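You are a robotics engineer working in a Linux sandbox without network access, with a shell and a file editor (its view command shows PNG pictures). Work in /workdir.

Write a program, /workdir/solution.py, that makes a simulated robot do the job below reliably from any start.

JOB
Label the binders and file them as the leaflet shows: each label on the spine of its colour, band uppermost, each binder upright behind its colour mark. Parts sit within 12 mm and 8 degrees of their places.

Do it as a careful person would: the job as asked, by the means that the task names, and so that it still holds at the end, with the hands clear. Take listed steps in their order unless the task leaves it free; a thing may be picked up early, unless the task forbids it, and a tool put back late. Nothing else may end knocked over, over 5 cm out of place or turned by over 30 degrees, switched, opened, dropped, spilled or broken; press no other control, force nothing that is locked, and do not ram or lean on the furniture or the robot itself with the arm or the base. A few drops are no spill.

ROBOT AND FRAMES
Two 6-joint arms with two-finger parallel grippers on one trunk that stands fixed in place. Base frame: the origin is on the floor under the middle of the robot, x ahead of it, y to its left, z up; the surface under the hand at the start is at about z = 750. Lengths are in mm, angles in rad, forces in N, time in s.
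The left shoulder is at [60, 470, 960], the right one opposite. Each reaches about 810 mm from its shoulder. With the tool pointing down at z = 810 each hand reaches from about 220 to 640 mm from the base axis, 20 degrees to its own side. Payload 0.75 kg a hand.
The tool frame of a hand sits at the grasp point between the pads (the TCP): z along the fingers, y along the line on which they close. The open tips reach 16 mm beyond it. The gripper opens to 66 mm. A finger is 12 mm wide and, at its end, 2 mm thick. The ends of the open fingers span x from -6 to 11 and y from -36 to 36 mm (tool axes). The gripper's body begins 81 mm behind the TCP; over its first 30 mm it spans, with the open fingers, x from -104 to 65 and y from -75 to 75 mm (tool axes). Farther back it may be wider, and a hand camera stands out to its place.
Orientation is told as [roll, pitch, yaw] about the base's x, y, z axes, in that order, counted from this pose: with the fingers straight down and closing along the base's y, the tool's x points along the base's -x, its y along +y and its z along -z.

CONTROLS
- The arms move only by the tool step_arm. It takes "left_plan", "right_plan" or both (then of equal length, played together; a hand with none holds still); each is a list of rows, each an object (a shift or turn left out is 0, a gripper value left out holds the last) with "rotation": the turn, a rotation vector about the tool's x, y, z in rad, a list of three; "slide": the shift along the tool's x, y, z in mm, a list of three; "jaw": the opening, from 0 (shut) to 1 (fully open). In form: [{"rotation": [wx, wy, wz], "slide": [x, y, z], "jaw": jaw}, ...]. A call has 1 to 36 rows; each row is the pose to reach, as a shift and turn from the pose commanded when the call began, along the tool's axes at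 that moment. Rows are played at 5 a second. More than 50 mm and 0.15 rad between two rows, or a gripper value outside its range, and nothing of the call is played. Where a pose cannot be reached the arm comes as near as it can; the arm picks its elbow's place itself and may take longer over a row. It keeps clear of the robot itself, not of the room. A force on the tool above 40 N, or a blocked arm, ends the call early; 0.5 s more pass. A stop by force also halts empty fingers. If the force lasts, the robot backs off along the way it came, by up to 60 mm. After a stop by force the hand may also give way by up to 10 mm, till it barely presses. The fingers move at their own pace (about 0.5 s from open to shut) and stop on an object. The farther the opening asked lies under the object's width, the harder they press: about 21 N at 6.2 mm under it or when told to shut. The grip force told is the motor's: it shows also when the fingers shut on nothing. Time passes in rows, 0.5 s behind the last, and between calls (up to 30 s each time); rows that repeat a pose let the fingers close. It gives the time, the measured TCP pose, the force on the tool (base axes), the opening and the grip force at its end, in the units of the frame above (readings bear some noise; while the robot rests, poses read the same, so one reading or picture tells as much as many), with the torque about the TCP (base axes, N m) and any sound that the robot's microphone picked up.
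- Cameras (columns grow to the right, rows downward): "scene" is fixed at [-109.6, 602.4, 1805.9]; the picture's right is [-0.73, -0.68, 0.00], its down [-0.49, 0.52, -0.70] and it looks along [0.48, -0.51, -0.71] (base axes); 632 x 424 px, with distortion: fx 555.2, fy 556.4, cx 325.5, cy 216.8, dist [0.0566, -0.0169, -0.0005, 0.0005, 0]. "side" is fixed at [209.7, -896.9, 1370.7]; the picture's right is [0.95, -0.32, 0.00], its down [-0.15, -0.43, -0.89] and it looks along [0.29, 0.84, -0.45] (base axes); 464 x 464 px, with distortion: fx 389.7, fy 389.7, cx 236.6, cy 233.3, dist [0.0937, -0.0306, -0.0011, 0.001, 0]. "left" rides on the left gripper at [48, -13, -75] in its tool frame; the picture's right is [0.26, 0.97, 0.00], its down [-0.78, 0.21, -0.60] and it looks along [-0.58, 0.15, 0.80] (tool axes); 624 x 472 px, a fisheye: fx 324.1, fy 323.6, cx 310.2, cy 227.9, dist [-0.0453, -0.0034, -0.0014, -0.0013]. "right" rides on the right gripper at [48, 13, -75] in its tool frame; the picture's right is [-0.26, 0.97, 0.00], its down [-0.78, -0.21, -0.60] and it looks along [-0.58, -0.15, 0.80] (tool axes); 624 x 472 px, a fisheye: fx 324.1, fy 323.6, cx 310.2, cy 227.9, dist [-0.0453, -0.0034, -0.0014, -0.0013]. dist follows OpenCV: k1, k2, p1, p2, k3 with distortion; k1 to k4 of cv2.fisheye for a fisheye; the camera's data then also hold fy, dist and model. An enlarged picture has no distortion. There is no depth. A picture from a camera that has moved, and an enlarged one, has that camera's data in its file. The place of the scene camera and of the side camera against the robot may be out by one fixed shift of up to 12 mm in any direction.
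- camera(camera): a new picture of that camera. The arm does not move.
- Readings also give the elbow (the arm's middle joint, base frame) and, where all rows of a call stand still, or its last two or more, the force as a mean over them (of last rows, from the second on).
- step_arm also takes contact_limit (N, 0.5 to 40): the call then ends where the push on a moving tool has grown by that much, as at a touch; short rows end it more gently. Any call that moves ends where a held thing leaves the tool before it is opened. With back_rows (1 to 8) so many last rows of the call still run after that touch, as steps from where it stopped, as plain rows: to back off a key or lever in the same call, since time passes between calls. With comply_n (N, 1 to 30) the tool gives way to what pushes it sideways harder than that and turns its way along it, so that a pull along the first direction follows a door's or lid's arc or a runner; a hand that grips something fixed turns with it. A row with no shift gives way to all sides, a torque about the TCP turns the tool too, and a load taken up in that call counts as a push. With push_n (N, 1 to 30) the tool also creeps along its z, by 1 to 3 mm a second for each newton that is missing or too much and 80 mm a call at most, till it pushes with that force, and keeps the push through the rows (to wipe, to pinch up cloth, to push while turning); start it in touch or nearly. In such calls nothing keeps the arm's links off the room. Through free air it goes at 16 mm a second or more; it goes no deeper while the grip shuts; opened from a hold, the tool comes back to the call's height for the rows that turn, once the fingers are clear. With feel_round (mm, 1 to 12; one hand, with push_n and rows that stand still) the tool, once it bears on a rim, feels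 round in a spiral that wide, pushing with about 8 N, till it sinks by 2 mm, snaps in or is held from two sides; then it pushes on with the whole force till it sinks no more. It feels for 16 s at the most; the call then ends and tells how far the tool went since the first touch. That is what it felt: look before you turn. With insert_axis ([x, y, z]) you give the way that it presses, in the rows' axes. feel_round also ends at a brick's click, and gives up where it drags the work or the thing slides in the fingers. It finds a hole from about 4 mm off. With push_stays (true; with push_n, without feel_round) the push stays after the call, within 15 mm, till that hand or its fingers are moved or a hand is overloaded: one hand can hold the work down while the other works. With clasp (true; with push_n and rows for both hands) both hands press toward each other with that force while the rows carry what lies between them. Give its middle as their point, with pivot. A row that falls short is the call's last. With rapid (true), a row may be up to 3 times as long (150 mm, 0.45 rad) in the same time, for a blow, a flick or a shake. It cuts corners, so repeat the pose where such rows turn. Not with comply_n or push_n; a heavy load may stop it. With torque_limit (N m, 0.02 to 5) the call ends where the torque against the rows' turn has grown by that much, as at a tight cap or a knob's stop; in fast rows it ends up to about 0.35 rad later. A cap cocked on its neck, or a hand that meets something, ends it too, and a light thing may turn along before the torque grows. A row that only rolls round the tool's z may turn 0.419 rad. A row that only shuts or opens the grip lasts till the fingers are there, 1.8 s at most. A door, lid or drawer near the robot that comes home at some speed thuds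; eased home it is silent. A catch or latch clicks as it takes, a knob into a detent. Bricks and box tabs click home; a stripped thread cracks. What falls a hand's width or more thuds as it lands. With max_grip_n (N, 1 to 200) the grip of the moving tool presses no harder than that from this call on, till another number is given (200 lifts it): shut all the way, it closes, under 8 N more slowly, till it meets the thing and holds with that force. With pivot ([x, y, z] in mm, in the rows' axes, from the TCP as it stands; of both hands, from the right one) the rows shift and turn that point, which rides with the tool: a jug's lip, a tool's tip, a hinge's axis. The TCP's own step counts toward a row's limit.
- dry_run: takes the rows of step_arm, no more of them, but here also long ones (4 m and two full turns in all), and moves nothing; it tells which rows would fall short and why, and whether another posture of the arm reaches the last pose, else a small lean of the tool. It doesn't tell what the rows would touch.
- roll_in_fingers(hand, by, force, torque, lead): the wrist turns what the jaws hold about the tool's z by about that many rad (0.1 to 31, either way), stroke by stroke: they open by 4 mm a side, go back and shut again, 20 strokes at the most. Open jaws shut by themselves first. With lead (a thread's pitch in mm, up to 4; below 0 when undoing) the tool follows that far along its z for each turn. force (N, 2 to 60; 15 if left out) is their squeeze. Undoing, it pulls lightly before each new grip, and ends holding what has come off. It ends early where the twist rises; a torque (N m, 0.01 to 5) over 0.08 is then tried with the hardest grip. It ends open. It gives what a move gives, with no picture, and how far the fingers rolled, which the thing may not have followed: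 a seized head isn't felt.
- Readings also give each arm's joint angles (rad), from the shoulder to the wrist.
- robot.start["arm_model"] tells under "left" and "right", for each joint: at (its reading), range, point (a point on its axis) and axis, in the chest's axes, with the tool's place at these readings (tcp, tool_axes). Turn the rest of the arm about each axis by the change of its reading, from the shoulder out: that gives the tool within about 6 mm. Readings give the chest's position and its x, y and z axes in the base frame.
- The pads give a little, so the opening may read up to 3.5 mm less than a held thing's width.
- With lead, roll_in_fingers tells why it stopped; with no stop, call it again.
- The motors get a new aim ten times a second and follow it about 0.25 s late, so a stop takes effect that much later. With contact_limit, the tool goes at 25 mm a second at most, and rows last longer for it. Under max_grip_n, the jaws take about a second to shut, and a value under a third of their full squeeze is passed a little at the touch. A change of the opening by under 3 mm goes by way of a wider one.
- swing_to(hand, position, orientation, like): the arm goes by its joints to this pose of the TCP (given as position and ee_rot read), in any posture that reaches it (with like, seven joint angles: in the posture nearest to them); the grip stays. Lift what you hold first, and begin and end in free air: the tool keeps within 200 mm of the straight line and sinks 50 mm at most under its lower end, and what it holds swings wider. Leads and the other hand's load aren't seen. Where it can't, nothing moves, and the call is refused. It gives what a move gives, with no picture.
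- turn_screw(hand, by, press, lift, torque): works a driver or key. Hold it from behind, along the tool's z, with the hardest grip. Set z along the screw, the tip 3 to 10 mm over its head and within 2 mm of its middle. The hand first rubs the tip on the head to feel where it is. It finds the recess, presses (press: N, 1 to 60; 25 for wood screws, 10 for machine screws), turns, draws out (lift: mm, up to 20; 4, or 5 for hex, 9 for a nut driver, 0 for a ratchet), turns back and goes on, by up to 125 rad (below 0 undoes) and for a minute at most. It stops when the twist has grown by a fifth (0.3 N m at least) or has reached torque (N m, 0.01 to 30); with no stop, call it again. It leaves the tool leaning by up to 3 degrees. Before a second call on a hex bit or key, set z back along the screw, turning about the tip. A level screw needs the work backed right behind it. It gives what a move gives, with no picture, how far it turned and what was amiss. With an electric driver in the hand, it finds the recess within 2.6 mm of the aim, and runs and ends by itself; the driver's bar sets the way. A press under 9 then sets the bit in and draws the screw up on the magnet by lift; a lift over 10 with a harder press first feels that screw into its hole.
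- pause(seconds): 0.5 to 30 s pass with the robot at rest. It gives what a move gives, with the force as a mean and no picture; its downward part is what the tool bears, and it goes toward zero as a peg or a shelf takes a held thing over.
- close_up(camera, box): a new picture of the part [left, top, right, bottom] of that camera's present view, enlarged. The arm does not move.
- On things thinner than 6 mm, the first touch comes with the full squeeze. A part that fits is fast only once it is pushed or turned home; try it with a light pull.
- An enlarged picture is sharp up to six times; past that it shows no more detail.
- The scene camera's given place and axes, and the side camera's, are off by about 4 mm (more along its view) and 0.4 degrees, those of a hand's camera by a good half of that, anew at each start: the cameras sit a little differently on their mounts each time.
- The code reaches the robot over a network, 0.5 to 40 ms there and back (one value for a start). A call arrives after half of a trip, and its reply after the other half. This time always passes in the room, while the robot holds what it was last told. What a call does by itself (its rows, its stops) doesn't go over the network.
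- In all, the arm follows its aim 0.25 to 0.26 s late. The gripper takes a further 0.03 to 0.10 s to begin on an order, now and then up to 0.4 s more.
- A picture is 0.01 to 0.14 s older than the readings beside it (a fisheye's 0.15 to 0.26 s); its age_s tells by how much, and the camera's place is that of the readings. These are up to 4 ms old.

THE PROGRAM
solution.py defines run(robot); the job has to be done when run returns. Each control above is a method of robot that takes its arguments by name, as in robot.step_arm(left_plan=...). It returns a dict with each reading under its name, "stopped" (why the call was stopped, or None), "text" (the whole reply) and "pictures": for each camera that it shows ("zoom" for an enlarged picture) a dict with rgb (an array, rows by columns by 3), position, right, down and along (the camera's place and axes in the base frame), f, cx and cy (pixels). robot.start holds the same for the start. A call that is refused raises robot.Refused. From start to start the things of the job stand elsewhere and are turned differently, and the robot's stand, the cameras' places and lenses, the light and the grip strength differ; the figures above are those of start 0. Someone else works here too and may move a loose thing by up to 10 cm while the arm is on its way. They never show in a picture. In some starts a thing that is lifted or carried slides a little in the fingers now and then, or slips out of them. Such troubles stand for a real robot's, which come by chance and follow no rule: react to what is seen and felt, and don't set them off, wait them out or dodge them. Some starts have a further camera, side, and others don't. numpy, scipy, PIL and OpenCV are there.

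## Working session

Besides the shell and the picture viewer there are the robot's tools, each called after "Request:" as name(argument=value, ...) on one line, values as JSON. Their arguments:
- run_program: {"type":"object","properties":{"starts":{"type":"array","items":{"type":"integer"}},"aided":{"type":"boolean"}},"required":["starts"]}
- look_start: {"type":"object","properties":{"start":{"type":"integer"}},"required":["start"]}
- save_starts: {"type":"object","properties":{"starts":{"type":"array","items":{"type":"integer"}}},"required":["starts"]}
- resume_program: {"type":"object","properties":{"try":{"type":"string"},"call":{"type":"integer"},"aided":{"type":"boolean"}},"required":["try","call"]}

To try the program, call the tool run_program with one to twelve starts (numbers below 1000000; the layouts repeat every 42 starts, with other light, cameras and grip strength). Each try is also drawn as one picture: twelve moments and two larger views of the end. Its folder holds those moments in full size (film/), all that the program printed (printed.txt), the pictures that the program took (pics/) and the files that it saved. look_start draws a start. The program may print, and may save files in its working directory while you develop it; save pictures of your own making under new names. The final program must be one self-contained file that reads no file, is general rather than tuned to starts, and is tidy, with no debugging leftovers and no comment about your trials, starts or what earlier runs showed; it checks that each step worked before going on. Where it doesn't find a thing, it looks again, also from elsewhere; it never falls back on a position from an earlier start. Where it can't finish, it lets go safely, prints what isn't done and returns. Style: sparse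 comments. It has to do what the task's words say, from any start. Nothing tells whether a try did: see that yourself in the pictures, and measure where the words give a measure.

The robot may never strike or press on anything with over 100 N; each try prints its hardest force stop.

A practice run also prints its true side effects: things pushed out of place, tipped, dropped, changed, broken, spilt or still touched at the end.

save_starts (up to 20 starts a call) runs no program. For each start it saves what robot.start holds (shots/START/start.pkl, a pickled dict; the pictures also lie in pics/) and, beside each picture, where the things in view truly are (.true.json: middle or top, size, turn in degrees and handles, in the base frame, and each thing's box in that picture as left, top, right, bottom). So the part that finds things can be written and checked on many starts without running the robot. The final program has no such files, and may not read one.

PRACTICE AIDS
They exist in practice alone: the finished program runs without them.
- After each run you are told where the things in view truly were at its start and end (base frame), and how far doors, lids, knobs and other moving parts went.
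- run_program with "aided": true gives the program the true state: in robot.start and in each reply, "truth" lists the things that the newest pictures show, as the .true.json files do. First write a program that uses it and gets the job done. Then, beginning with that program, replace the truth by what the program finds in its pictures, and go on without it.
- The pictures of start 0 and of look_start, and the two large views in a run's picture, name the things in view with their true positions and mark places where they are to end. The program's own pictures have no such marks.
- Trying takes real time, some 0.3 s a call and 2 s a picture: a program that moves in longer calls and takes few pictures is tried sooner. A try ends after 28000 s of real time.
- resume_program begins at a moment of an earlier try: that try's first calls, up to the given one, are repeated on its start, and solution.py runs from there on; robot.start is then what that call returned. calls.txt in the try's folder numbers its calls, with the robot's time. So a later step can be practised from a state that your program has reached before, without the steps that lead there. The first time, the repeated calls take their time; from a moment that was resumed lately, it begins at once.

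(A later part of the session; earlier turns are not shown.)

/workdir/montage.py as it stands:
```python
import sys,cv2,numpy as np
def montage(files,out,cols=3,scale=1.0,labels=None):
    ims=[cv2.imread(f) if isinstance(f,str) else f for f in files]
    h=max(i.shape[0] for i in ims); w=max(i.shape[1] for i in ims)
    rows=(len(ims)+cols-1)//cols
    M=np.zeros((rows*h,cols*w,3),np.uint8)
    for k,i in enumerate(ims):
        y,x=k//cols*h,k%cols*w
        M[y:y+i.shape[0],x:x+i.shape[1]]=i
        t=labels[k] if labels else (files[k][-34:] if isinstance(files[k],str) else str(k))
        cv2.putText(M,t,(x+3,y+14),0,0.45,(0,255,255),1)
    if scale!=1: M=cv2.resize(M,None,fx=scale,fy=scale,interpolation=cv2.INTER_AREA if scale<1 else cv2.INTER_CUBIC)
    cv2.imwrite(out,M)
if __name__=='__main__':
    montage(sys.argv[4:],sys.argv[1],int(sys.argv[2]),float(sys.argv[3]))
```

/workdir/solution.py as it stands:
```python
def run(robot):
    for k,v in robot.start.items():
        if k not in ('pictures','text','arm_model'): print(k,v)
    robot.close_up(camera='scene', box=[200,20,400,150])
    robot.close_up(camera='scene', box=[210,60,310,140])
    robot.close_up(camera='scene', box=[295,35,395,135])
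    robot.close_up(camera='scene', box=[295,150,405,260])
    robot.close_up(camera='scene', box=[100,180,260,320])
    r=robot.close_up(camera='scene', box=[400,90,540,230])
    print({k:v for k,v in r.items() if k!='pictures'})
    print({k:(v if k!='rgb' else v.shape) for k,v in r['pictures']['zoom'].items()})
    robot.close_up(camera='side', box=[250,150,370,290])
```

Request:
run_program(starts=[1], aided=true)

```text
start 1: the program ran to its end; ended at 0 s after 7 calls; force stops 0; side effects: none; picture: runs/004_start1/film.png
truly, at the start (base frame, mm): binder holder middle [563.0, -376.0, 845.0], turned 13.0 degrees; red binder middle [451.0, 245.0, 842.0], turned -97.0 degrees; red spine label middle [460.0, -51.0, 810.0], turned -54.0 degrees; blue binder middle [467.0, 376.0, 842.0], turned -97.0 degrees; blue spine label middle [523.0, -138.0, 810.0], turned -54.0 degrees; yellow binder middle [441.0, 157.0, 842.0], turned -97.0 degrees; yellow spine label middle [439.0, -21.0, 810.0], turned -54.0 degrees; green binder middle [462.0, 332.0, 842.0], turned -97.0 degrees; green spine label middle [544.0, -168.0, 810.0], turned -54.0 degrees; purple binder middle [446.0, 201.0, 842.0], turned -97.0 degrees; purple spine label middle [481.0, -80.0, 810.0], turned -54.0 degrees; orange binder middle [456.0, 288.0, 842.0], turned -97.0 degrees; orange spine label middle [502.0, -109.0, 810.0], turned -54.0 degrees; label block middle [512.0, -80.0, 780.0], turned -54.0 degrees; slotted sorter middle [454.0, 267.0, 775.0], turned -97.0 degrees
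truly, at the end (base frame, mm): binder holder middle [563.0, -376.0, 845.0], turned 13.0 degrees; red binder middle [451.0, 245.0, 842.0], turned -97.0 degrees; red spine label middle [460.0, -51.0, 810.0], turned -54.0 degrees; blue binder middle [467.0, 376.0, 842.0], turned -97.0 degrees; blue spine label middle [523.0, -138.0, 810.0], turned -54.0 degrees; yellow binder middle [441.0, 157.0, 842.0], turned -97.0 degrees; yellow spine label middle [439.0, -21.0, 810.0], turned -54.0 degrees; green binder middle [462.0, 332.0, 842.0], turned -97.0 degrees; green spine label middle [544.0, -168.0, 810.0], turned -54.0 degrees; purple binder middle [446.0, 201.0, 842.0], turned -97.0 degrees; purple spine label middle [481.0, -80.0, 810.0], turned -54.0 degrees; orange binder middle [456.0, 288.0, 842.0], turned -97.0 degrees; orange spine label middle [502.0, -109.0, 810.0], turned -54.0 degrees; label block middle [512.0, -80.0, 780.0], turned -54.0 degrees; slotted sorter middle [454.0, 267.0, 775.0], turned -97.0 degrees
 times; it has an f, cx and cy of its own': '', 'truth': [{'name': 'binder holder', 'centre': [563.0, -376.0, 845.0], 'size': [225.0, 184.0, 190.0], 'yaw': 13.0, 'tilt': 0, 'foot_top_z': [750.0, 940.0]}, {'name': 'red binder', 'centre': [451.0, 245.0, 842.0], 'size': [22.0, 168.0, 222.0], 'yaw': -97.0, 'tilt': 90, 'foot_top_z': [758.0, 926.0]}, {'name': 'red spine label', 'centre': [460.0, -51.0, 810.0], 'size': [18.0, 66.0, 0.0], 'yaw': -54.0, 'tilt': 0, 'foot_top_z': [810.0, 811.0]}, {'name': 'blue binder', 'centre': [467.0, 376.0, 842.0], 'size': [22.0, 168.0, 222.0], 'yaw': -97.0, 'tilt': 90, 'foot_top_z': [758.0, 926.0]}, {'name': 'blue spine label', 'centre': [523.0, -138.0, 810.0], 'size': [18.0, 66.0, 0.0], 'yaw': -54.0, 'tilt': 0, 'foot_top_z':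 [810.0, 811.0]}, {'name': 'yellow binder', 'centre': [441.0, 157.0, 842.0], 'size': [22.0, 168.0, 222.0], 'yaw': -97.0, 'tilt': 90, 'foot_top_z': [758.0, 926.0]}, {'name': 'yellow spine label', 'centre': [439.0, -21.0, 810.0], 'size': [18.0, 66.0, 0.0], 'yaw': -54.0, 'tilt': 0, 'foot_top_z': [810.0, 811.0]}, {'name': 'green binder', 'centre': [462.0, 332.0, 842.0], 'size': [22.0, 168.0, 222.0], 'yaw': -97.0, 'tilt': 90, 'foot_top_z': [758.0, 926.0]}, {'name': 'green spine label', 'centre': [544.0, -168.0, 810.0], 'size': [18.0, 66.0, 0.0], 'yaw': -54.0, 'tilt': 0, 'foot_top_z': [810.0, 811.0]}, {'name': 'purple binder', 'centre': [446.0, 201.0, 842.0], 'size': [22.0, 168.0, 222.0], 'yaw': -97.0, 'tilt': 90, 'foot_top_z': [758.0, 926.0]}, {'name': 'purple spine label', 'centre': [481.0, -80.0, 810.0], 'size': [18.0, 66.0, 0.0], 'yaw': -54.0, 'tilt': 0, 'foot_top_z': [810.0, 811.0]}, {'name': 'orange binder', 'centre': [456.0, 288.0, 842.0], 'size': [22.0, 168.0, 222.0], 'yaw': -97.0, 'tilt': 90, 'foot_top_z': [758.0, 926.0]}, {'name': 'orange spine label', 'centre': [502.0, -109.0, 810.0], 'size': [18.0, 66.0, 0.0], 'yaw': -54.0, 'tilt': 0, 'foot_top_z': [810.0, 811.0]}, {'name': 'label block', 'centre': [512.0, -80.0, 780.0], 'size': [230.0, 65.0, 60.0], 'yaw': -54.0, 'tilt': 0, 'foot_top_z': [750.0, 810.0]}, {'name': 'slotted sorter', 'centre': [454.0, 267.0, 775.0], 'size': [284.0, 180.0, 50.0], 'yaw': -97.0, 'tilt': 0, 'foot_top_z': [750.0, 800.0]}]}
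{'position': array([ 185.1,   24. , 1882.5]), 'right': array([-0.1662, -0.9861,  0.    ]), 'down': array([-0.9502,  0.1602, -0.2673]), 'along': array([ 0.2636, -0.0444, -0.9636]), 'f': 1536.9, 'cx': -118.3, 'cy': 381.4, 'age_s': 0.094, 'rgb': (421, 632, 3)}
```

View /workdir/v/a.png

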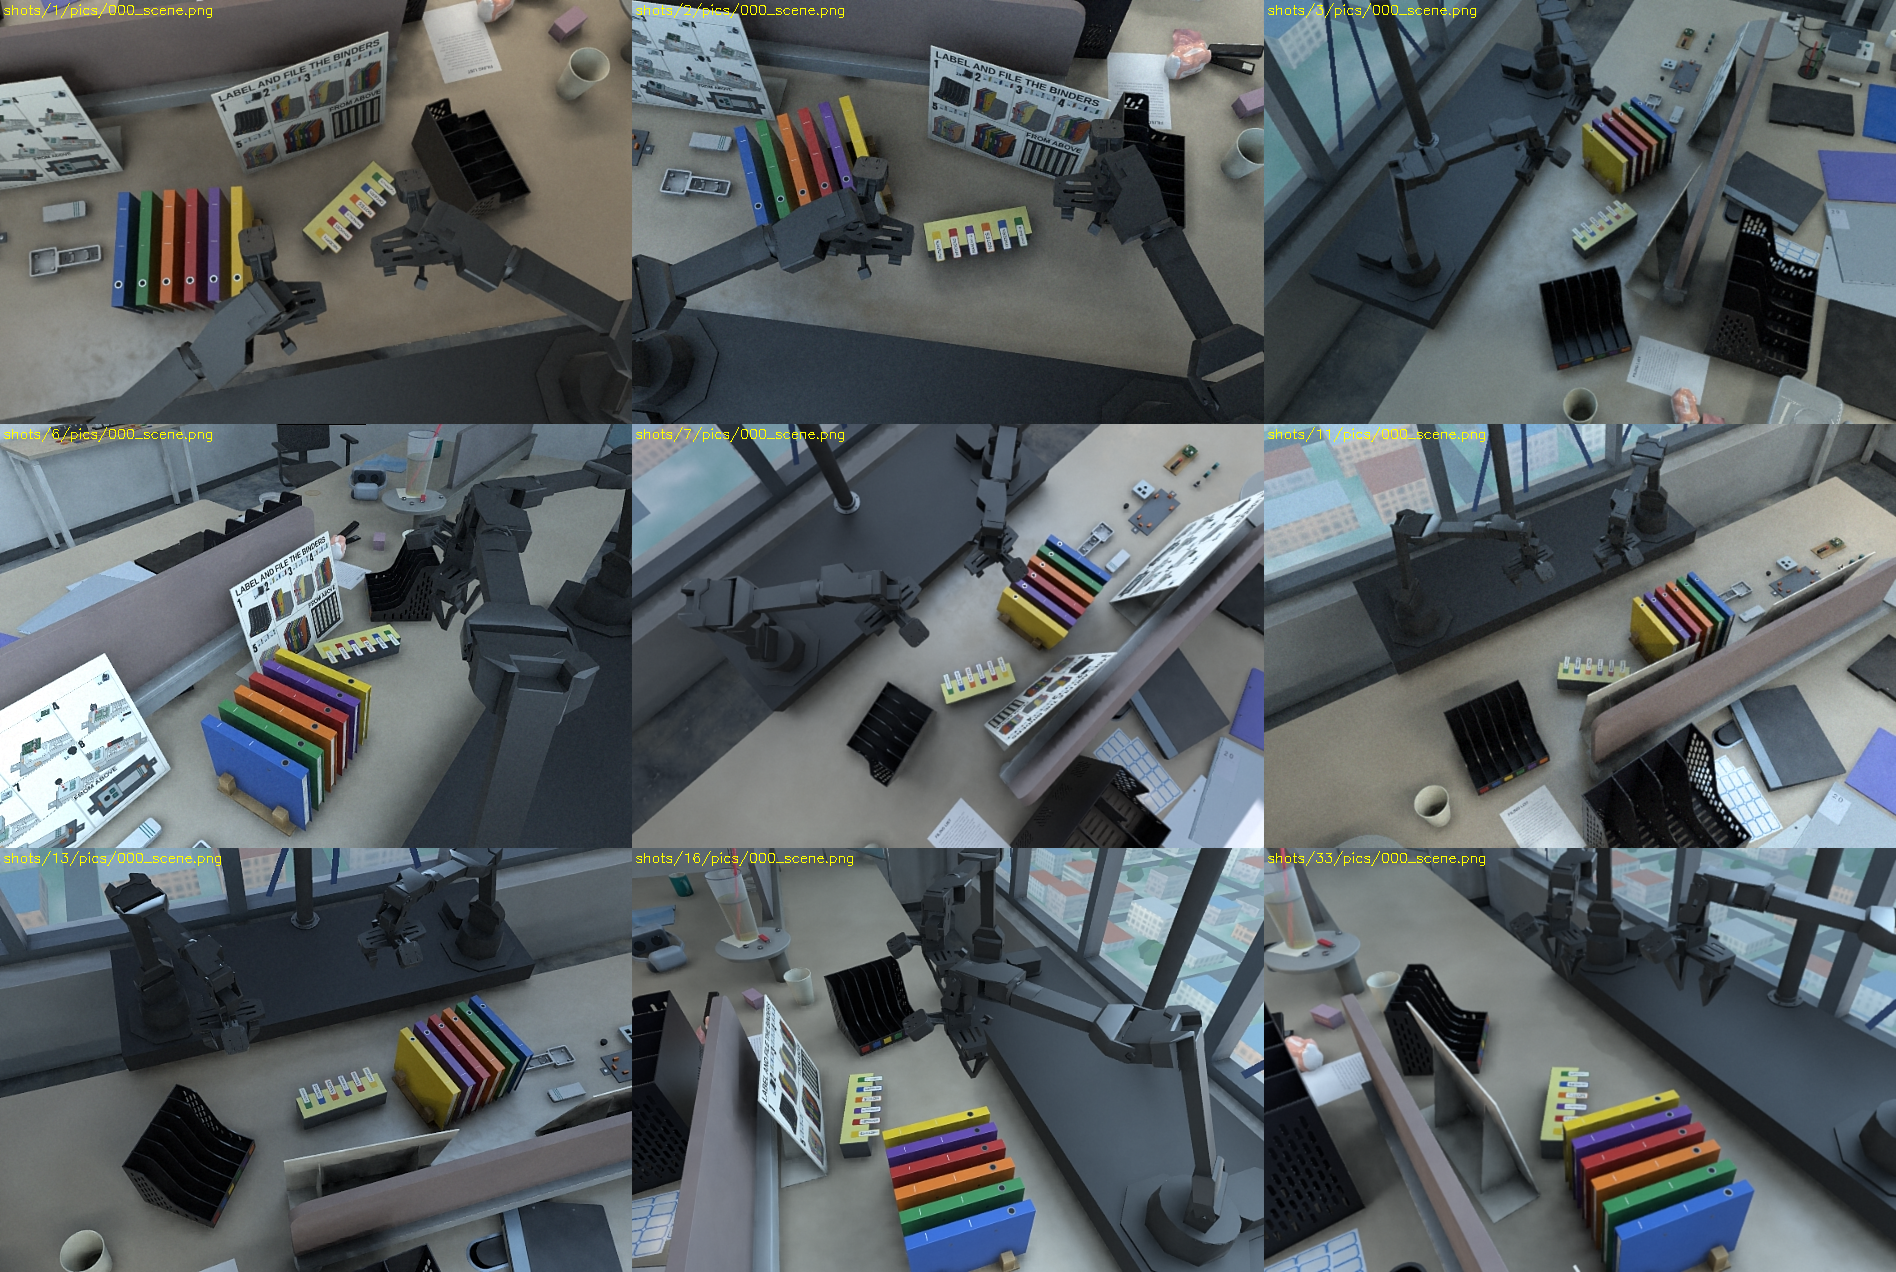

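```bash
cd /workdir; ls -R runs/004_start1 | head -60; head -c 1500 runs/004_start1/printed.txt; cat runs/004_start1/calls.txt; python3 montage.py v/a.png 3 1 runs/004_start1/pics/*zoom*.png
```

```text
runs/004_start1:
calls.txt
film
film.png
pics
printed.txt
solution.py

runs/004_start1/film:
00_0s.png
01_0s.png
02_0s.png
03_0s.png
04_0s.png
05_0s.png
06_0s.png
07_0s.png
08_0s.png
09_0s.png
10_0s.png
11_0s.png

runs/004_start1/pics:
000_left.json
000_left.png
000_right.json
000_right.png
000_scene.json
000_scene.png
000_side.json
000_side.png
001_zoom.json
001_zoom.png
002_zoom.json
002_zoom.png
003_zoom.json
003_zoom.png
004_zoom.json
004_zoom.png
005_zoom.json
005_zoom.png
006_zoom.json
006_zoom.png
007_zoom.json
007_zoom.png
stopped None
t 0.0
left_position [273.7, 96.0, 1081.6]
left_ee_rot [0.019, 0.01, -0.002]
left_wrist_force [0.7, 0.9, 0.2]
left_moment [0.01, 0.03, -0.02]
left_opening 65.9
left_finger_force 0.0
left_joint angles [1.052, 0.278, 0.0, 1.129, 0.0, 1.758, 1.049]
left_elbow [128.9, 349.1, 1231.9]
right_position [324.5, -138.7, 1045.1]
right_ee_rot [-0.017, 0.014, 0.005]
right_wrist_force [0.1, 0.1, 1.0]
right_moment [-0.06, -0.01, -0.01]
right_opening 65.9
right_finger_force 0.0
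right_joint angles [0.897, 0.237, 0.0, 1.311, 0.0, 1.618, 0.892]
right_elbow [140.1, -370.0, 1238.0]
chest position [-0.1, -0.1, 960.1]
chest axes [[1.0, 0.0004, 0.0], [-0.0004, 1.0, 0.0], [0.0, 0.0, 1.0]]
truth [{'name': 'binder holder', 'centre': [563.0, -376.0, 845.0], 'size': [225.0, 184.0, 190.0], 'yaw': 13.0, 'tilt': 0, 'foot_top_z': [750.0, 940.0]}, {'name': 'red binder', 'centre': [451.0, 245.0, 842.0], 'size': [22.0, 168.0, 222.0], 'yaw': -97.0, 'tilt': 90, 'foot_top_z': [758.0, 926.0]}, {'name': 'red spine label', 'centre': [460.0, -51.0, 810.0], 'size': [18.0, 66.0, 0.0], 'yaw': -54.0, 'tilt': 0, 'foot_top_z': [810.0, 811.0]}, {'name': 'blue binder', 'centre': [467.0, 376.0, 842.0], 'size': [22.0, 168.0, 222.0], 'yaw': -97.0, 'tilt': 90, 'foot_top_z': [758.0, 926.0]}, {'name': 'blue spine label', 'centre': [523.0, -138.0, 810.0], 'size': [18.0, 66.0, 0.0], 'yaw': -54.0, 'tilt': 0, 'foot_top_z': [810.0, 811.0]}, {'name': 'yellow binder', 'centre': [441.0, 157.0, 842.0], 'size': [22.0, 168.0, 222.01 0.1 s close_up
2 0.1 s close_up
3 0.1 s close_up
4 0.1 s close_up
5 0.1 s close_up
6 0.2 s close_up
7 0.2 s close_up
```

View /workdir/v/a.png

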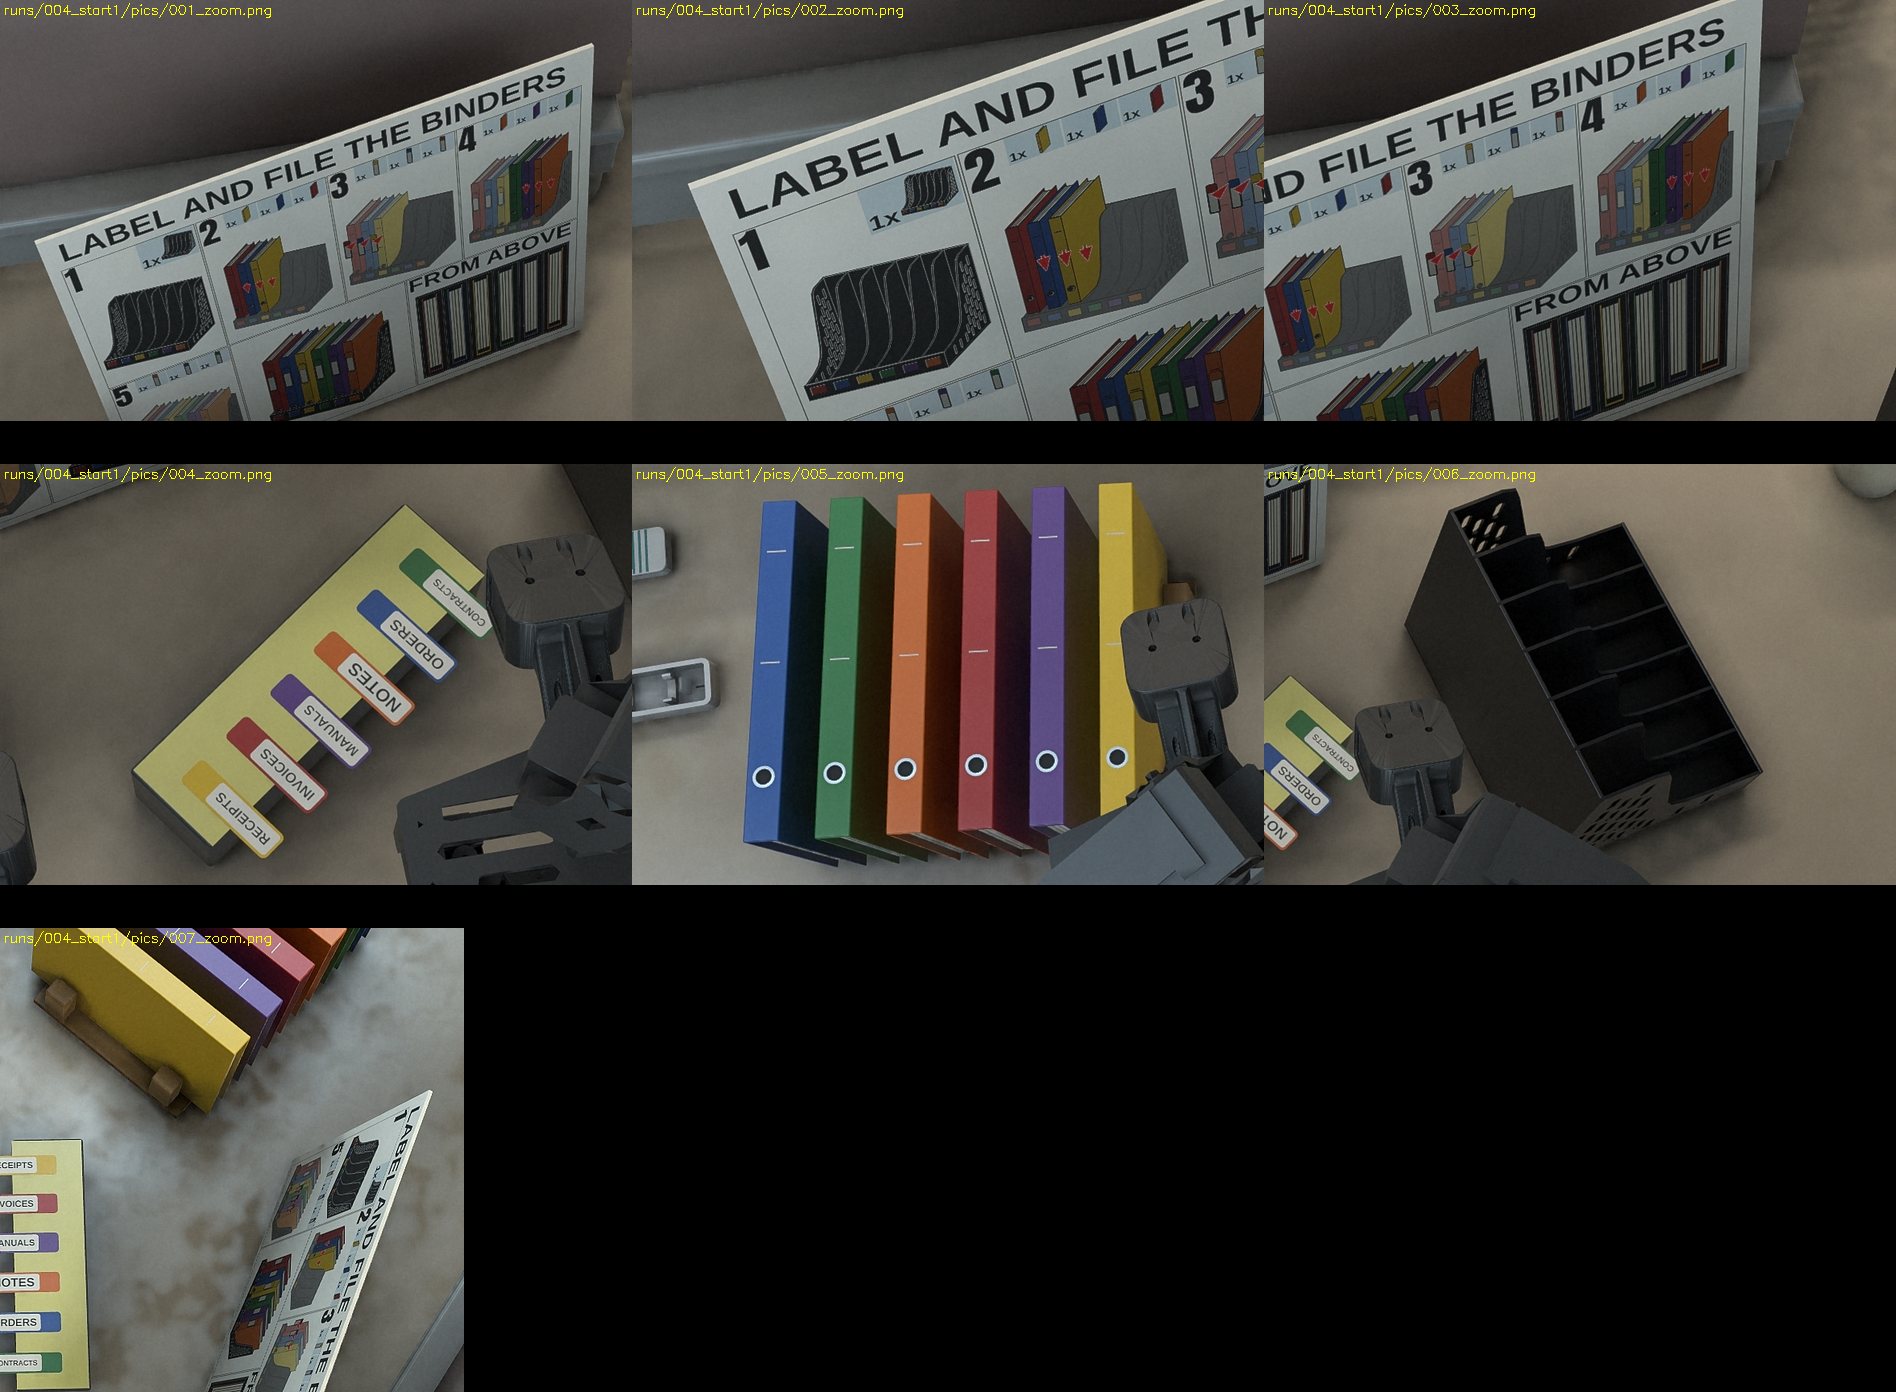

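View /workdir/runs/004_start1/film.png

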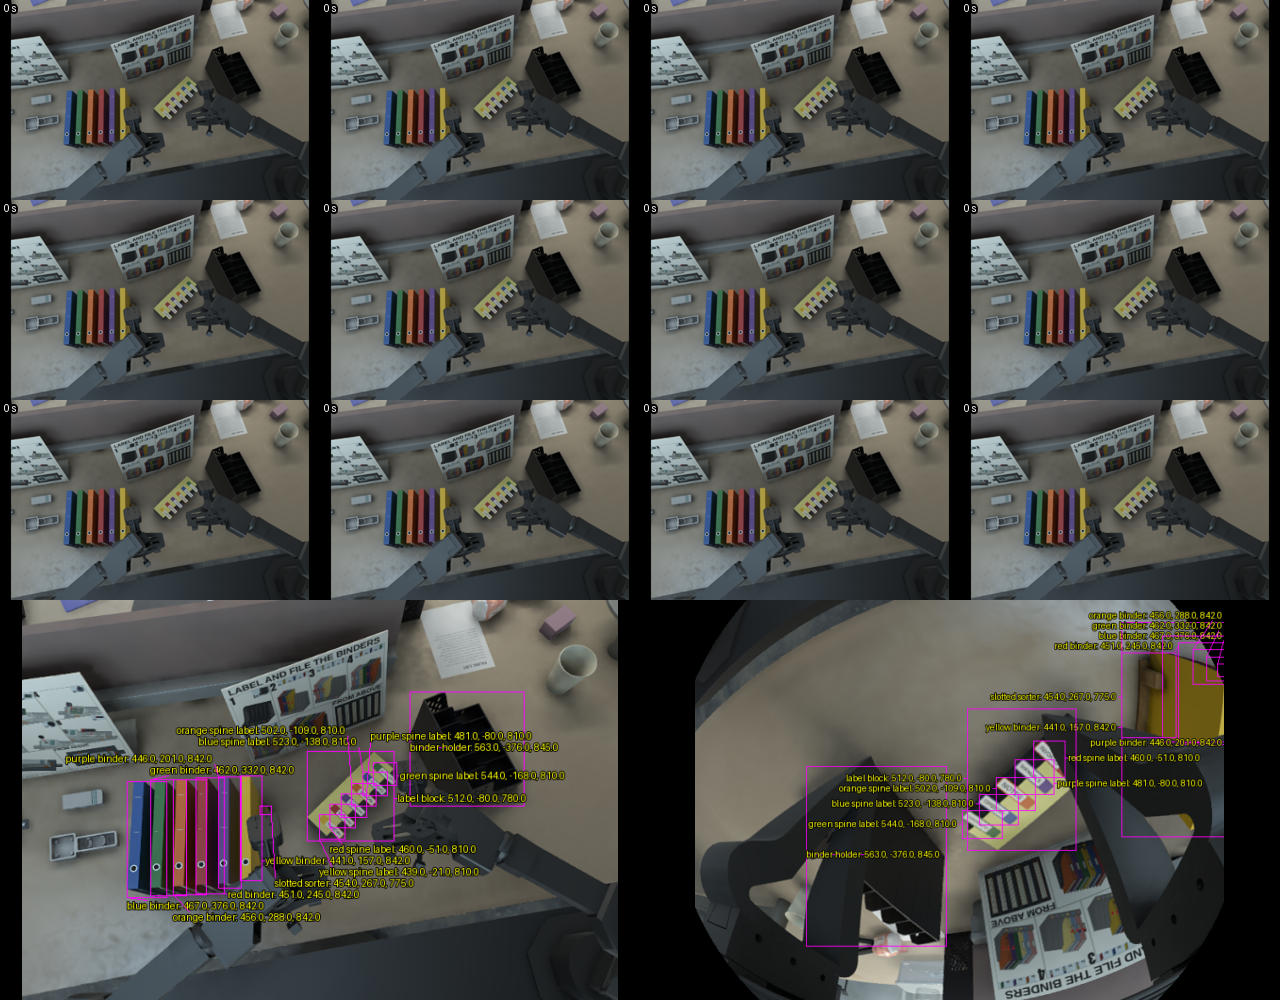

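```bash
cd /workdir; mkdir -p src; cat > src/kin0.py <<'E'
import time, pickle
import numpy as np
import cv2
from scipy.spatial.transform import Rotation as Rot
np.set_printoptions(precision=3, suppress=True, linewidth=170)
DOWN = np.diag([-1.0, 1.0, -1.0])
def pose(R=None, p=(0, 0, 0)):
    T = np.eye(4)
    if R is not None: T[:3, :3] = R
    T[:3, 3] = p
    return T
def rv(v): return Rot.from_rotvec(v).as_matrix()
def lg(R): return Rot.from_matrix(R[:3,:3]).as_rotvec()
inv=np.linalg.inv
def reading(r,h): return pose(Rot.from_euler('xyz', r[h+'_ee_rot']).as_matrix()@DOWN, r[h+'_position'])
def rpy(T): return Rot.from_matrix(T[:3,:3]@DOWN).as_euler('xyz')
def down(p,yaw=0,pitch=0,roll=0): return pose(Rot.from_euler('xyz',[roll,pitch,yaw]).as_matrix()@DOWN,p)
E
cat > exp1.py <<'E'
def run(robot):
    log=[]
    def rec(tag,r):
        log.append((tag,{k:v for k,v in r.items() if k!='pictures'}))
        print(tag,r['t'],r['left_position'],r['left_ee_rot'],r['left_wrist_force'],r['stopped'],list(r.get('pictures',{})),round(time.time()-t0,1))
        return r
    t0=time.time()
    r=robot.step_arm(left_plan=[{}]); rec('still',r); print(r['text'])
    r=robot.swing_to(hand='left',position=[400,250,1050],orientation=[0,0,0]); rec('swing',r); print(r['text'][:300])
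    for d in [(-20,0,0),(20,0,0),(2,0,0),(2,0,0),(2,0,0),(2,0,0),(-2,0,0),(-2,0,0),(-2,0,0),(-2,0,0),(0,3,0),(0,3,0),(0,3,0),(0,-3,0),(0,-3,0),(0,-3,0),(0,0,3),(0,0,3),(0,0,3),(0,0,-3),(0,0,-3),(0,0,-3)]:
        rec(str(d),robot.step_arm(left_plan=[{'slide':list(d)}]))
    rec('pause',robot.pause(seconds=2))
    r=robot.camera(camera='left'); rec('cam',r)
    r=robot.dry_run(left_plan=[{'slide':[-500,0,0]}]); print(r['text'])
    robot.close_up(camera='left',box=[212,150,412,300])
    r=robot.swing_to(hand='right',position=[500,-376,1080],orientation=[0,0,0]); rec('swing',r)
    robot.camera(camera='right')
    r=robot.swing_to(hand='right',position=[440,-100,900],orientation=[0,0,0.6]); rec('swing',r)
    robot.camera(camera='right')
    robot.close_up(camera='right',box=[212,100,412,250])
    pickle.dump(log,open('log.pkl','wb'))
E
cat src/kin0.py exp1.py > solution.py
```

```text
(no output)
```

Request:
run_program(starts=[1])

```text
start 1: the program crashed; ended at 20 s after 26 calls; force stops 0; side effects: none; picture: runs/005_start1/film.png
truly, at the start (base frame, mm): binder holder middle [563.0, -376.0, 845.0], turned 13.0 degrees; red binder middle [451.0, 245.0, 842.0], turned -97.0 degrees; red spine label middle [460.0, -51.0, 810.0], turned -54.0 degrees; blue binder middle [467.0, 376.0, 842.0], turned -97.0 degrees; blue spine label middle [523.0, -138.0, 810.0], turned -54.0 degrees; yellow binder middle [441.0, 157.0, 842.0], turned -97.0 degrees; yellow spine label middle [439.0, -21.0, 810.0], turned -54.0 degrees; green binder middle [462.0, 332.0, 842.0], turned -97.0 degrees; green spine label middle [544.0, -168.0, 810.0], turned -54.0 degrees; purple binder middle [446.0, 201.0, 842.0], turned -97.0 degrees; purple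 spine label middle [481.0, -80.0, 810.0], turned -54.0 degrees; orange binder middle [456.0, 288.0, 842.0], turned -97.0 degrees; orange spine label middle [502.0, -109.0, 810.0], turned -54.0 degrees; label block middle [512.0, -80.0, 780.0], turned -54.0 degrees; slotted sorter middle [454.0, 267.0, 775.0], turned -97.0 degrees
truly, at the end (base frame, mm): binder holder middle [563.0, -376.0, 845.0], turned 13.0 degrees; red binder middle [451.0, 245.0, 842.0], turned -97.0 degrees; red spine label middle [460.0, -51.0, 810.0], turned -54.0 degrees; blue binder middle [467.0, 376.0, 842.0], turned -97.0 degrees; blue spine label middle [523.0, -138.0, 810.0], turned -54.0 degrees; yellow binder middle [441.0, 157.0, 842.0], turned -97.0 degrees; yellow spine label middle [439.0, -21.0, 810.0], turned -54.0 degrees; green binder middle [462.0, 332.0, 842.0], turned -97.0 degrees; green spine label middle [544.0, -168.0, 810.0], turned -54.0 degrees; purple binder middle [446.0, 201.0, 842.0], turned -97.0 degrees; purple spine label middle [481.0, -80.0, 810.0], turned -54.0 degrees; orange binder middle [456.0, 288.0, 842.0], turned -97.0 degrees; orange spine label middle [502.0, -109.0, 810.0], turned -54.0 degrees; slotted sorter middle [454.0, 267.0, 775.0], turned -97.0 degrees; label block middle [512.0, -80.0, 780.0], turned -54.0 degrees; lower shell middle [510.0, 554.0, 760.0], turned -90.0 degrees
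 -4.1, 2.3] None [] 3.4
(2, 0, 0) 4.3 [402.1, 251.2, 1037.8] [0.019, 0.024, 0.002] [9.4, -4.5, 2.6] None [] 4.0
(2, 0, 0) 5.1 [399.4, 252.0, 1037.6] [0.019, 0.024, 0.002] [8.3, -4.1, 2.6] None [] 4.6
(2, 0, 0) 5.8 [397.6, 251.0, 1038.2] [0.019, 0.024, 0.002] [8.4, -5.3, 2.7] None [] 6.2
(2, 0, 0) 6.5 [395.8, 251.6, 1038.3] [0.019, 0.024, 0.002] [9.4, -4.7, 3.5] None [] 6.8
(-2, 0, 0) 7.2 [395.7, 251.6, 1038.3] [0.019, 0.024, 0.002] [4.4, -1.9, 0.5] None [] 7.4
(-2, 0, 0) 7.9 [395.5, 251.7, 1038.4] [0.019, 0.024, 0.002] [-2.7, 0.8, -2.6] None [] 8.0
(-2, 0, 0) 8.6 [395.7, 251.3, 1039.6] [0.017, 0.023, 0.002] [-6.2, 3.9, -4.3] None [] 8.9
(-2, 0, 0) 9.3 [396.8, 250.7, 1041.7] [0.016, 0.019, 0.001] [-8.0, 4.0, -4.4] None [] 9.7
(0, 3, 0) 10.0 [397.6, 252.0, 1041.8] [0.016, 0.021, -0.002] [-0.3, -1.1, 0.3] None [] 10.4
(0, 3, 0) 10.7 [399.0, 253.5, 1042.3] [0.016, 0.019, -0.002] [2.9, -3.4, 2.5] None [] 11.1
(0, 3, 0) 11.4 [400.0, 256.2, 1040.8] [0.016, 0.021, -0.002] [6.9, -4.9, 2.8] None [] 12.4
(0, -3, 0) 12.2 [400.0, 256.3, 1040.9] [0.016, 0.021, -0.002] [3.2, 0.2, 1.0] None [] 13.0
(0, -3, 0) 12.9 [399.5, 256.5, 1041.3] [0.017, 0.022, 0.0] [-5.3, 4.1, -4.3] None [] 13.6
(0, -3, 0) 13.6 [398.7, 253.2, 1042.5] [0.016, 0.021, 0.0] [-6.5, 5.3, -3.6] None [] 14.3
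(0, 0, 3) 14.3 [400.1, 252.4, 1042.4] [0.011, 0.014, 0.0] [-2.3, 2.5, 0.4] None [] 14.9
(0, 0, 3) 15.0 [401.1, 251.8, 1040.9] [0.009, 0.009, 0.0] [3.0, -1.3, 3.3] None [] 15.5
(0, 0, 3) 15.7 [401.4, 251.5, 1038.9] [0.007, 0.007, 0.0] [2.3, -0.6, 3.3] None [] 16.2
(0, 0, -3) 16.4 [400.6, 251.7, 1038.9] [0.009, 0.01, 0.0] [-1.4, 1.6, 0.4] None [] 16.8
(0, 0, -3) 17.1 [399.0, 252.5, 1038.9] [0.014, 0.019, 0.0] [-5.0, 3.1, -3.6] None [] 18.2
(0, 0, -3) 17.9 [398.5, 253.5, 1041.2] [0.018, 0.023, 0.0] [-6.4, 3.6, -4.0] None [] 18.9
pause 20.4 [398.5, 253.0, 1041.8] [0.016, 0.023, 0.0] [-5.9, 4.3, -3.2] None [] 20.8
Traceback (most recent call last):
  File "solution.py", line 30, in run
    r=robot.camera(camera='left'); rec('cam',r)
                                   ~~~^^^^^^^^^
  File "solution.py", line 22, in rec
    print(tag,r['t'],r['left_position'],r['left_ee_rot'],r['left_wrist_force'],r['stopped'],list(r.get('pictures',{})),round(time.time()-t0,1))
              ~^^^^^
KeyError: 't'
```

```bash
cd /workdir; head -n 42 runs/005_start1/printed.txt | cut -c1-220; ls runs/005_start1/pics
```

```text
still 0.8 [273.9, 95.9, 1081.6] [0.019, 0.01, -0.002] [-0.2, 0.6, -1.4] None [] 0.6
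t: 0.8
left_position: [273.9, 95.9, 1081.6]
left_ee_rot: [0.019, 0.01, -0.002]
left_wrist_force: [-0.2, 0.6, -1.4]
left_mean force: [-0.17, 0.39, -0.12]
left_moment: [0.0, 0.07, -0.05]
left_opening: 65.9
left_finger_force: 0.0
left_joint angles: [1.052, 0.278, 0.0, 1.129, 0.0, 1.758, 1.049]
left_elbow: [128.9, 349.1, 1231.9]
right_position: [323.8, -139.5, 1045.2]
right_ee_rot: [-0.021, 0.017, 0.005]
right_wrist_force: [-2.2, -3.9, -2.6]
right_mean force: [-2.24, -2.71, -1.51]
right_moment: [0.06, -0.08, 0.01]
right_opening: 65.9
right_finger_force: 0.0
right_joint angles: [0.897, 0.237, 0.0, 1.311, 0.0, 1.621, 0.892]
right_elbow: [140.1, -370.0, 1238.0]
left joints allow a turn about the tool's z of: [4.014, -1.92]
chest position: [-0.1, -0.1, 960.1]
chest axes: [[1.0, 0.0, 0.0], [0.0, 1.0, 0.0], [0.0, 0.0, 1.0]]
swing 2.0 [400.7, 248.2, 1038.9] [0.018, 0.021, 0.002] [7.6, -5.7, 2.1] None [] 1.8
t: 2.0
left_position: [400.7, 248.2, 1038.9]
left_ee_rot: [0.018, 0.021, 0.002]
left_wrist_force: [7.6, -5.7, 2.1]
left_moment: [0.03, 0.04, 0.06]
left_opening: 65.9
left_finger_force: 0.1
left_joint angles: [0.578, 0.18, 0.0, 1.412, -0.002, 1.578, 0.579]
left_elbow: [154.1, 409.0, 1245.0]
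right_pos
(-20, 0, 0) 2.9 [417.9, 250.5, 1041.9] [0.014, 0.016, -0.002] [-9.0, 4.5, -3.6] None [] 2.8
(20, 0, 0) 3.6 [404.3, 250.7, 1038.2] [0.019, 0.024, -0.002] [8.9, -4.1, 2.3] None [] 3.4
(2, 0, 0) 4.3 [402.1, 251.2, 1037.8] [0.019, 0.024, 0.002] [9.4, -4.5, 2.6] None [] 4.0
(2, 0, 0) 5.1 [399.4, 252.0, 1037.6] [0.019, 0.024, 0.002] [8.3, -4.1, 2.6] None [] 4.6
(2, 0, 0) 5.8 [397.6, 251.0, 1038.2] [0.019, 0.024, 0.002] [8.4, -5.3, 2.7] None [] 6.2
(2, 0, 0) 6.5 [395.8, 251.6, 1038.3] [0.019, 0.024, 0.002] [9.4, -4.7, 3.5] None [] 6.8
(-2, 0, 0) 7.2 [395.7, 251.6, 1038.3] [0.019, 0.024, 0.002] [4.4, -1.9, 0.5] None [] 7.4
(-2, 0, 0) 7.9 [395.5, 251.7, 1038.4] [0.019, 0.024, 0.002] [-2.7, 0.8, -2.6] None [] 8.0
000_left.json
000_left.png
000_right.json
000_right.png
000_scene.json
000_scene.png
000_side.json
000_side.png
029_left.json
029_left.png
```

```bash
cd /workdir; cat > exp1.py <<'E'
def run(robot):
    t0=time.time()
    def sw(h,T):
        r=robot.swing_to(hand=h,position=list(T[:3,3]),orientation=list(rpy(T)))
        print(h,r['t'],r[h+'_position'],r[h+'_ee_rot'],r[h+'_joint angles'],round(time.time()-t0,1))
    sw('left',down([430,280,1060],0,0.35))
    r=robot.camera(camera='left'); print({k:v for k,v in r.items() if k!='pictures'},time.time()-t0)
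    robot.close_up(camera='left',box=[212,100,412,250]); print(time.time()-t0)
    r=robot.dry_run(left_plan=[{'slide':[-500,0,0]}]); print(r['text'])
    sw('right',down([540,-376,1080],0,0.35))
    robot.camera(camera='right')
    robot.close_up(camera='right',box=[162,30,462,255])
    sw('right',down([520,-500,1050],1.3,0.0))
    robot.camera(camera='right')
    robot.close_up(camera='right',box=[162,100,462,325])
    sw('right',down([440,-100,1000],0.6))
    sw('right',down([440,-100,880],0.6))
    robot.camera(camera='right')
    robot.close_up(camera='right',box=[212,100,412,250])
    r=robot.step_arm(right_plan=[{'jaw':0}]); print(r['right_opening'],r['right_finger_force'])
    robot.camera(camera='right')
    robot.close_up(camera='right',box=[262,150,362,225])
    robot.camera(camera='side')
    print(time.time()-t0)
E
cat src/kin0.py exp1.py > solution.py
```

```text
(no output)
```

Request:
run_program(starts=[1])

```text
start 1: the program crashed; ended at 2 s after 5 calls; force stops 0; side effects: none; picture: runs/006_start1/film.png
truly, at the start (base frame, mm): binder holder middle [563.0, -376.0, 845.0], turned 13.0 degrees; red binder middle [451.0, 245.0, 842.0], turned -97.0 degrees; red spine label middle [460.0, -51.0, 810.0], turned -54.0 degrees; blue binder middle [467.0, 376.0, 842.0], turned -97.0 degrees; blue spine label middle [523.0, -138.0, 810.0], turned -54.0 degrees; yellow binder middle [441.0, 157.0, 842.0], turned -97.0 degrees; yellow spine label middle [439.0, -21.0, 810.0], turned -54.0 degrees; green binder middle [462.0, 332.0, 842.0], turned -97.0 degrees; green spine label middle [544.0, -168.0, 810.0], turned -54.0 degrees; purple binder middle [446.0, 201.0, 842.0], turned -97.0 degrees; purple spine label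 middle [481.0, -80.0, 810.0], turned -54.0 degrees; orange binder middle [456.0, 288.0, 842.0], turned -97.0 degrees; orange spine label middle [502.0, -109.0, 810.0], turned -54.0 degrees; label block middle [512.0, -80.0, 780.0], turned -54.0 degrees; slotted sorter middle [454.0, 267.0, 775.0], turned -97.0 degrees
truly, at the end (base frame, mm): binder holder middle [563.0, -376.0, 845.0], turned 13.0 degrees; red binder middle [451.0, 245.0, 842.0], turned -97.0 degrees; red spine label middle [460.0, -51.0, 810.0], turned -54.0 degrees; blue binder middle [467.0, 376.0, 842.0], turned -97.0 degrees; blue spine label middle [523.0, -138.0, 810.0], turned -54.0 degrees; yellow binder middle [441.0, 157.0, 842.0], turned -97.0 degrees; yellow spine label middle [439.0, -21.0, 810.0], turned -54.0 degrees; green binder middle [462.0, 332.0, 842.0], turned -97.0 degrees; green spine label middle [544.0, -168.0, 810.0], turned -54.0 degrees; purple binder middle [446.0, 201.0, 842.0], turned -97.0 degrees; purple spine label middle [481.0, -80.0, 810.0], turned -54.0 degrees; orange binder middle [456.0, 288.0, 842.0], turned -97.0 degrees; orange spine label middle [502.0, -109.0, 810.0], turned -54.0 degrees; slotted sorter middle [454.0, 267.0, 775.0], turned -97.0 degrees; label block middle [512.0, -80.0, 780.0], turned -54.0 degrees; lower shell middle [510.0, 554.0, 760.0], turned -90.0 degrees
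left 1.5 [429.0, 281.3, 1052.1] [0.014, 0.367, 0.014] [0.408, 0.442, 0.0, 1.018, 0.148, 2.021, 0.461] 1.7
{'stopped': None, 'text': 'taken', 'taken': ''} 4.08765983581543
6.320272445678711
left hand would fall short: row 1 (row 1: joint 5 at its end (1 is at the shoulder); short by 431.0 mm and 0.0 rad; no clear posture reaches the last pose from here)
Traceback (most recent call last):
  File "solution.py", line 27, in run
    sw('right',down([540,-376,1080],0,0.35))
    ~~^^^^^^^^^^^^^^^^^^^^^^^^^^^^^^^^^^^^^^
  File "solution.py", line 21, in sw
    r=robot.swing_to(hand=h,position=list(T[:3,3]),orientation=list(rpy(T)))
Refused: it found no way there; nothing moved
```

```bash
cd /workdir; cat > t_kin.py <<'E'
exec(open('src/kin0.py').read())
def screw(a,p,t):
    R=rv(np.array(a)*t); return pose(R,np.array(p)-R@p)
for s in (0,1,5):
  st=pickle.load(open(f'shots/{s}/start.pkl','rb'))
  for h in ('left','right'):
    m=st['arm_model'][h]; T=np.eye(4)
    out=[]
    for i in range(7):
        if i==2: continue
        out.append((T[:3,:3]@m['axis'][i],(T@np.r_[m['point'][i],1])[:3]))
        T=T@screw(m['axis'][i],m['point'][i],-m['at'][i])
    print(s,h,st['chest position'],' '.join(str(np.round(a,2))+str(np.round(p,1)) for a,p in out))
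    M=T@pose(np.array(m['tool_axes']).T,m['tcp']); print(M[:3].round(2).tolist())
E
python3 t_kin.py; python3 -c "
import pickle
for s in range(40):
    st=pickle.load(open(f'/workdir/shots/{s}/start.pkl','rb')); p=st['pictures']
    print(s,st['chest position'],p['left']['rgb'].shape,p['left']['model'],p['left']['f'],p['right']['f'],p['scene']['f'],p['side']['rgb'].shape,p['side']['position'],p['side']['f'])
" | head -14
```

```text
0 left [0.0, -0.1, 960.2] [ 0.  0. -1.][ 60.  470.  -48.1] [0. 1. 0.][ 60. 470.   0.] [0. 1. 0.][119.5 470.  300. ] [ 0. -0. -1.][119.4 470.  500. ] [ 0.  1. -0.][119.5 470.  600. ] [-0. -0. -1.][119.5 470.  704.7]
[[1.0, 0.0, -0.0, 119.4], [-0.0, 1.0, 0.0, 470.03], [0.0, -0.0, 1.0, 799.77]]
0 right [0.0, -0.1, 960.2] [0. 0. 1.][  60. -470.  -48.] [0. 1. 0.][  60. -470.    0.] [0. 1. 0.][ 119.6 -470.   300. ] [ 0. -0.  1.][ 119.6 -470.   499.9] [0. 1. 0.][ 119.6 -470.   599.9] [ 0. -0.  1.][ 119.6 -470.1  704.6]
[[1.0, -0.0, -0.0, 119.6], [0.0, 1.0, -0.0, -470.0], [0.0, -0.0, 1.0, 799.64]]
1 left [-0.1, -0.1, 960.1] [ 0.  0. -1.][ 60. 470. -48.] [0. 1. 0.][ 60. 470.   0.] [ 0.  1. -0.][119.5 470.  299.9] [ 0. -0. -1.][119.5 470.  500. ] [ 0.  1. -0.][119.4 470.  600. ] [ 0. -0. -1.][119.3 470.  704.8]
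[[1.0, 0.0, -0.0, 119.23], [-0.0, 1.0, 0.0, 469.96], [0.0, -0.0, 1.0, 799.71]]
1 right [-0.1, -0.1, 960.1] [0. 0. 1.][  60.  -470.   -48.1] [-0.  1.  0.][  60. -470.    0.] [-0.  1. -0.][ 119.6 -470.   300. ] [0. 0. 1.][ 119.6 -470.   500. ] [0. 1. 0.][ 119.6 -470.   599.9] [ 0. -0.  1.][ 119.6 -470.   704.7]
[[1.0, -0.0, -0.0, 119.5], [0.0, 1.0, -0.0, -469.95], [0.0, 0.0, 1.0, 799.68]]
5 left [-0.3, 0.1, 959.9] [ 0.  0. -1.][ 60.  470.  -48.1] [-0.  1.  0.][ 60. 470.   0.] [-0.  1.  0.][119.5 470.  300. ] [-0.  0. -1.][119.6 470.  500. ] [0. 1. 0.][119.5 470.  600. ] [-0.  0. -1.][119.5 469.9 704.7]
[[1.0, 0.0, -0.0, 119.5], [-0.0, 1.0, -0.0, 469.91], [0.0, 0.0, 1.0, 799.76]]
5 right [-0.3, 0.1, 959.9] [0. 0. 1.][  60. -470.  -48.] [0. 1. 0.][  60. -470.    0.] [ 0.  1. -0.][ 119.5 -470.   300. ] [-0. -0.  1.][ 119.4 -470.   500. ] [-0.  1.  0.][ 119.5 -470.   600. ] [-0. -0.  1.][ 119.4 -470.   704.7]
[[1.0, -0.0, -0.0, 119.27], [0.0, 1.0, -0.0, -470.08], [0.0, -0.0, 1.0, 799.73]]
0 [0.0, -0.1, 960.2] (472, 624, 3) fisheye 324.1 324.1 555.2 (464, 464, 3) [ 209.7 -896.9 1370.7] 389.7
1 [-0.1, -0.1, 960.1] (472, 624, 3) fisheye 324.1 324.1 507.0 (464, 464, 3) [ 633.6 -365.9 2217.9] 482.8
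2 [0.0, -0.1, 959.9] (472, 624, 3) fisheye 324.1 324.1 535.1 (464, 464, 3) [ 187.2  879.3 1237.9] 588.2
3 [-0.3, -0.0, 960.0] (472, 624, 3) fisheye 324.1 324.1 568.6 (464, 464, 3) [ 139.1  -12.1 1921.3] 372.4
4 [0.1, 0.1, 959.9] (472, 624, 3) fisheye 324.1 324.1 566.9 (464, 464, 3) [ -41.3 1614.5 1546.6] 619.9
5 [-0.3, 0.1, 959.9] (472, 624, 3) fisheye 324.1 324.1 537.3 (464, 464, 3) [ -46.  -874.9 1304.7] 408.1
6 [0.1, 0.1, 959.9] (472, 624, 3) fisheye 324.1 324.1 413.7 (464, 464, 3) [ 122.6 -839.7 1298.9] 439.0
7 [-0.1, 0.0, 960.0] (472, 624, 3) fisheye 324.1 324.1 347.2 (464, 464, 3) [-113.5 -775.8 1257.6] 377.4
8 [-0.0, -0.0, 960.2] (472, 624, 3) fisheye 324.1 324.1 568.6 (464, 464, 3) [ 103.5 -918.2 1173.8] 381.0
9 [-0.1, -0.1, 960.1] (472, 624, 3) fisheye 324.1 324.1 563.5 (464, 464, 3) [ -68.  -867.2 1187.9] 408.3
10 [-0.1, -0.2, 959.9] (472, 624, 3) fisheye 324.1 324.1 511.3 (464, 464, 3) [  144.5 -1016.4  1277.8] 401.5
11 [-0.2, -0.0, 959.9] (472, 624, 3) fisheye 324.1 324.1 568.6 (464, 464, 3) [  97.9 -882.6 1337.3] 456.5
12 [-0.1, 0.0, 960.0] (472, 624, 3) fisheye 324.1 324.1 568.6 (464, 464, 3) [ 264.6 -872.4 1318.2] 495.0
13 [0.1, -0.2, 959.9] (472, 624, 3) fisheye 324.1 324.1 568.6 (464, 464, 3) [  93.5  794.1 1220.1] 579.4
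```

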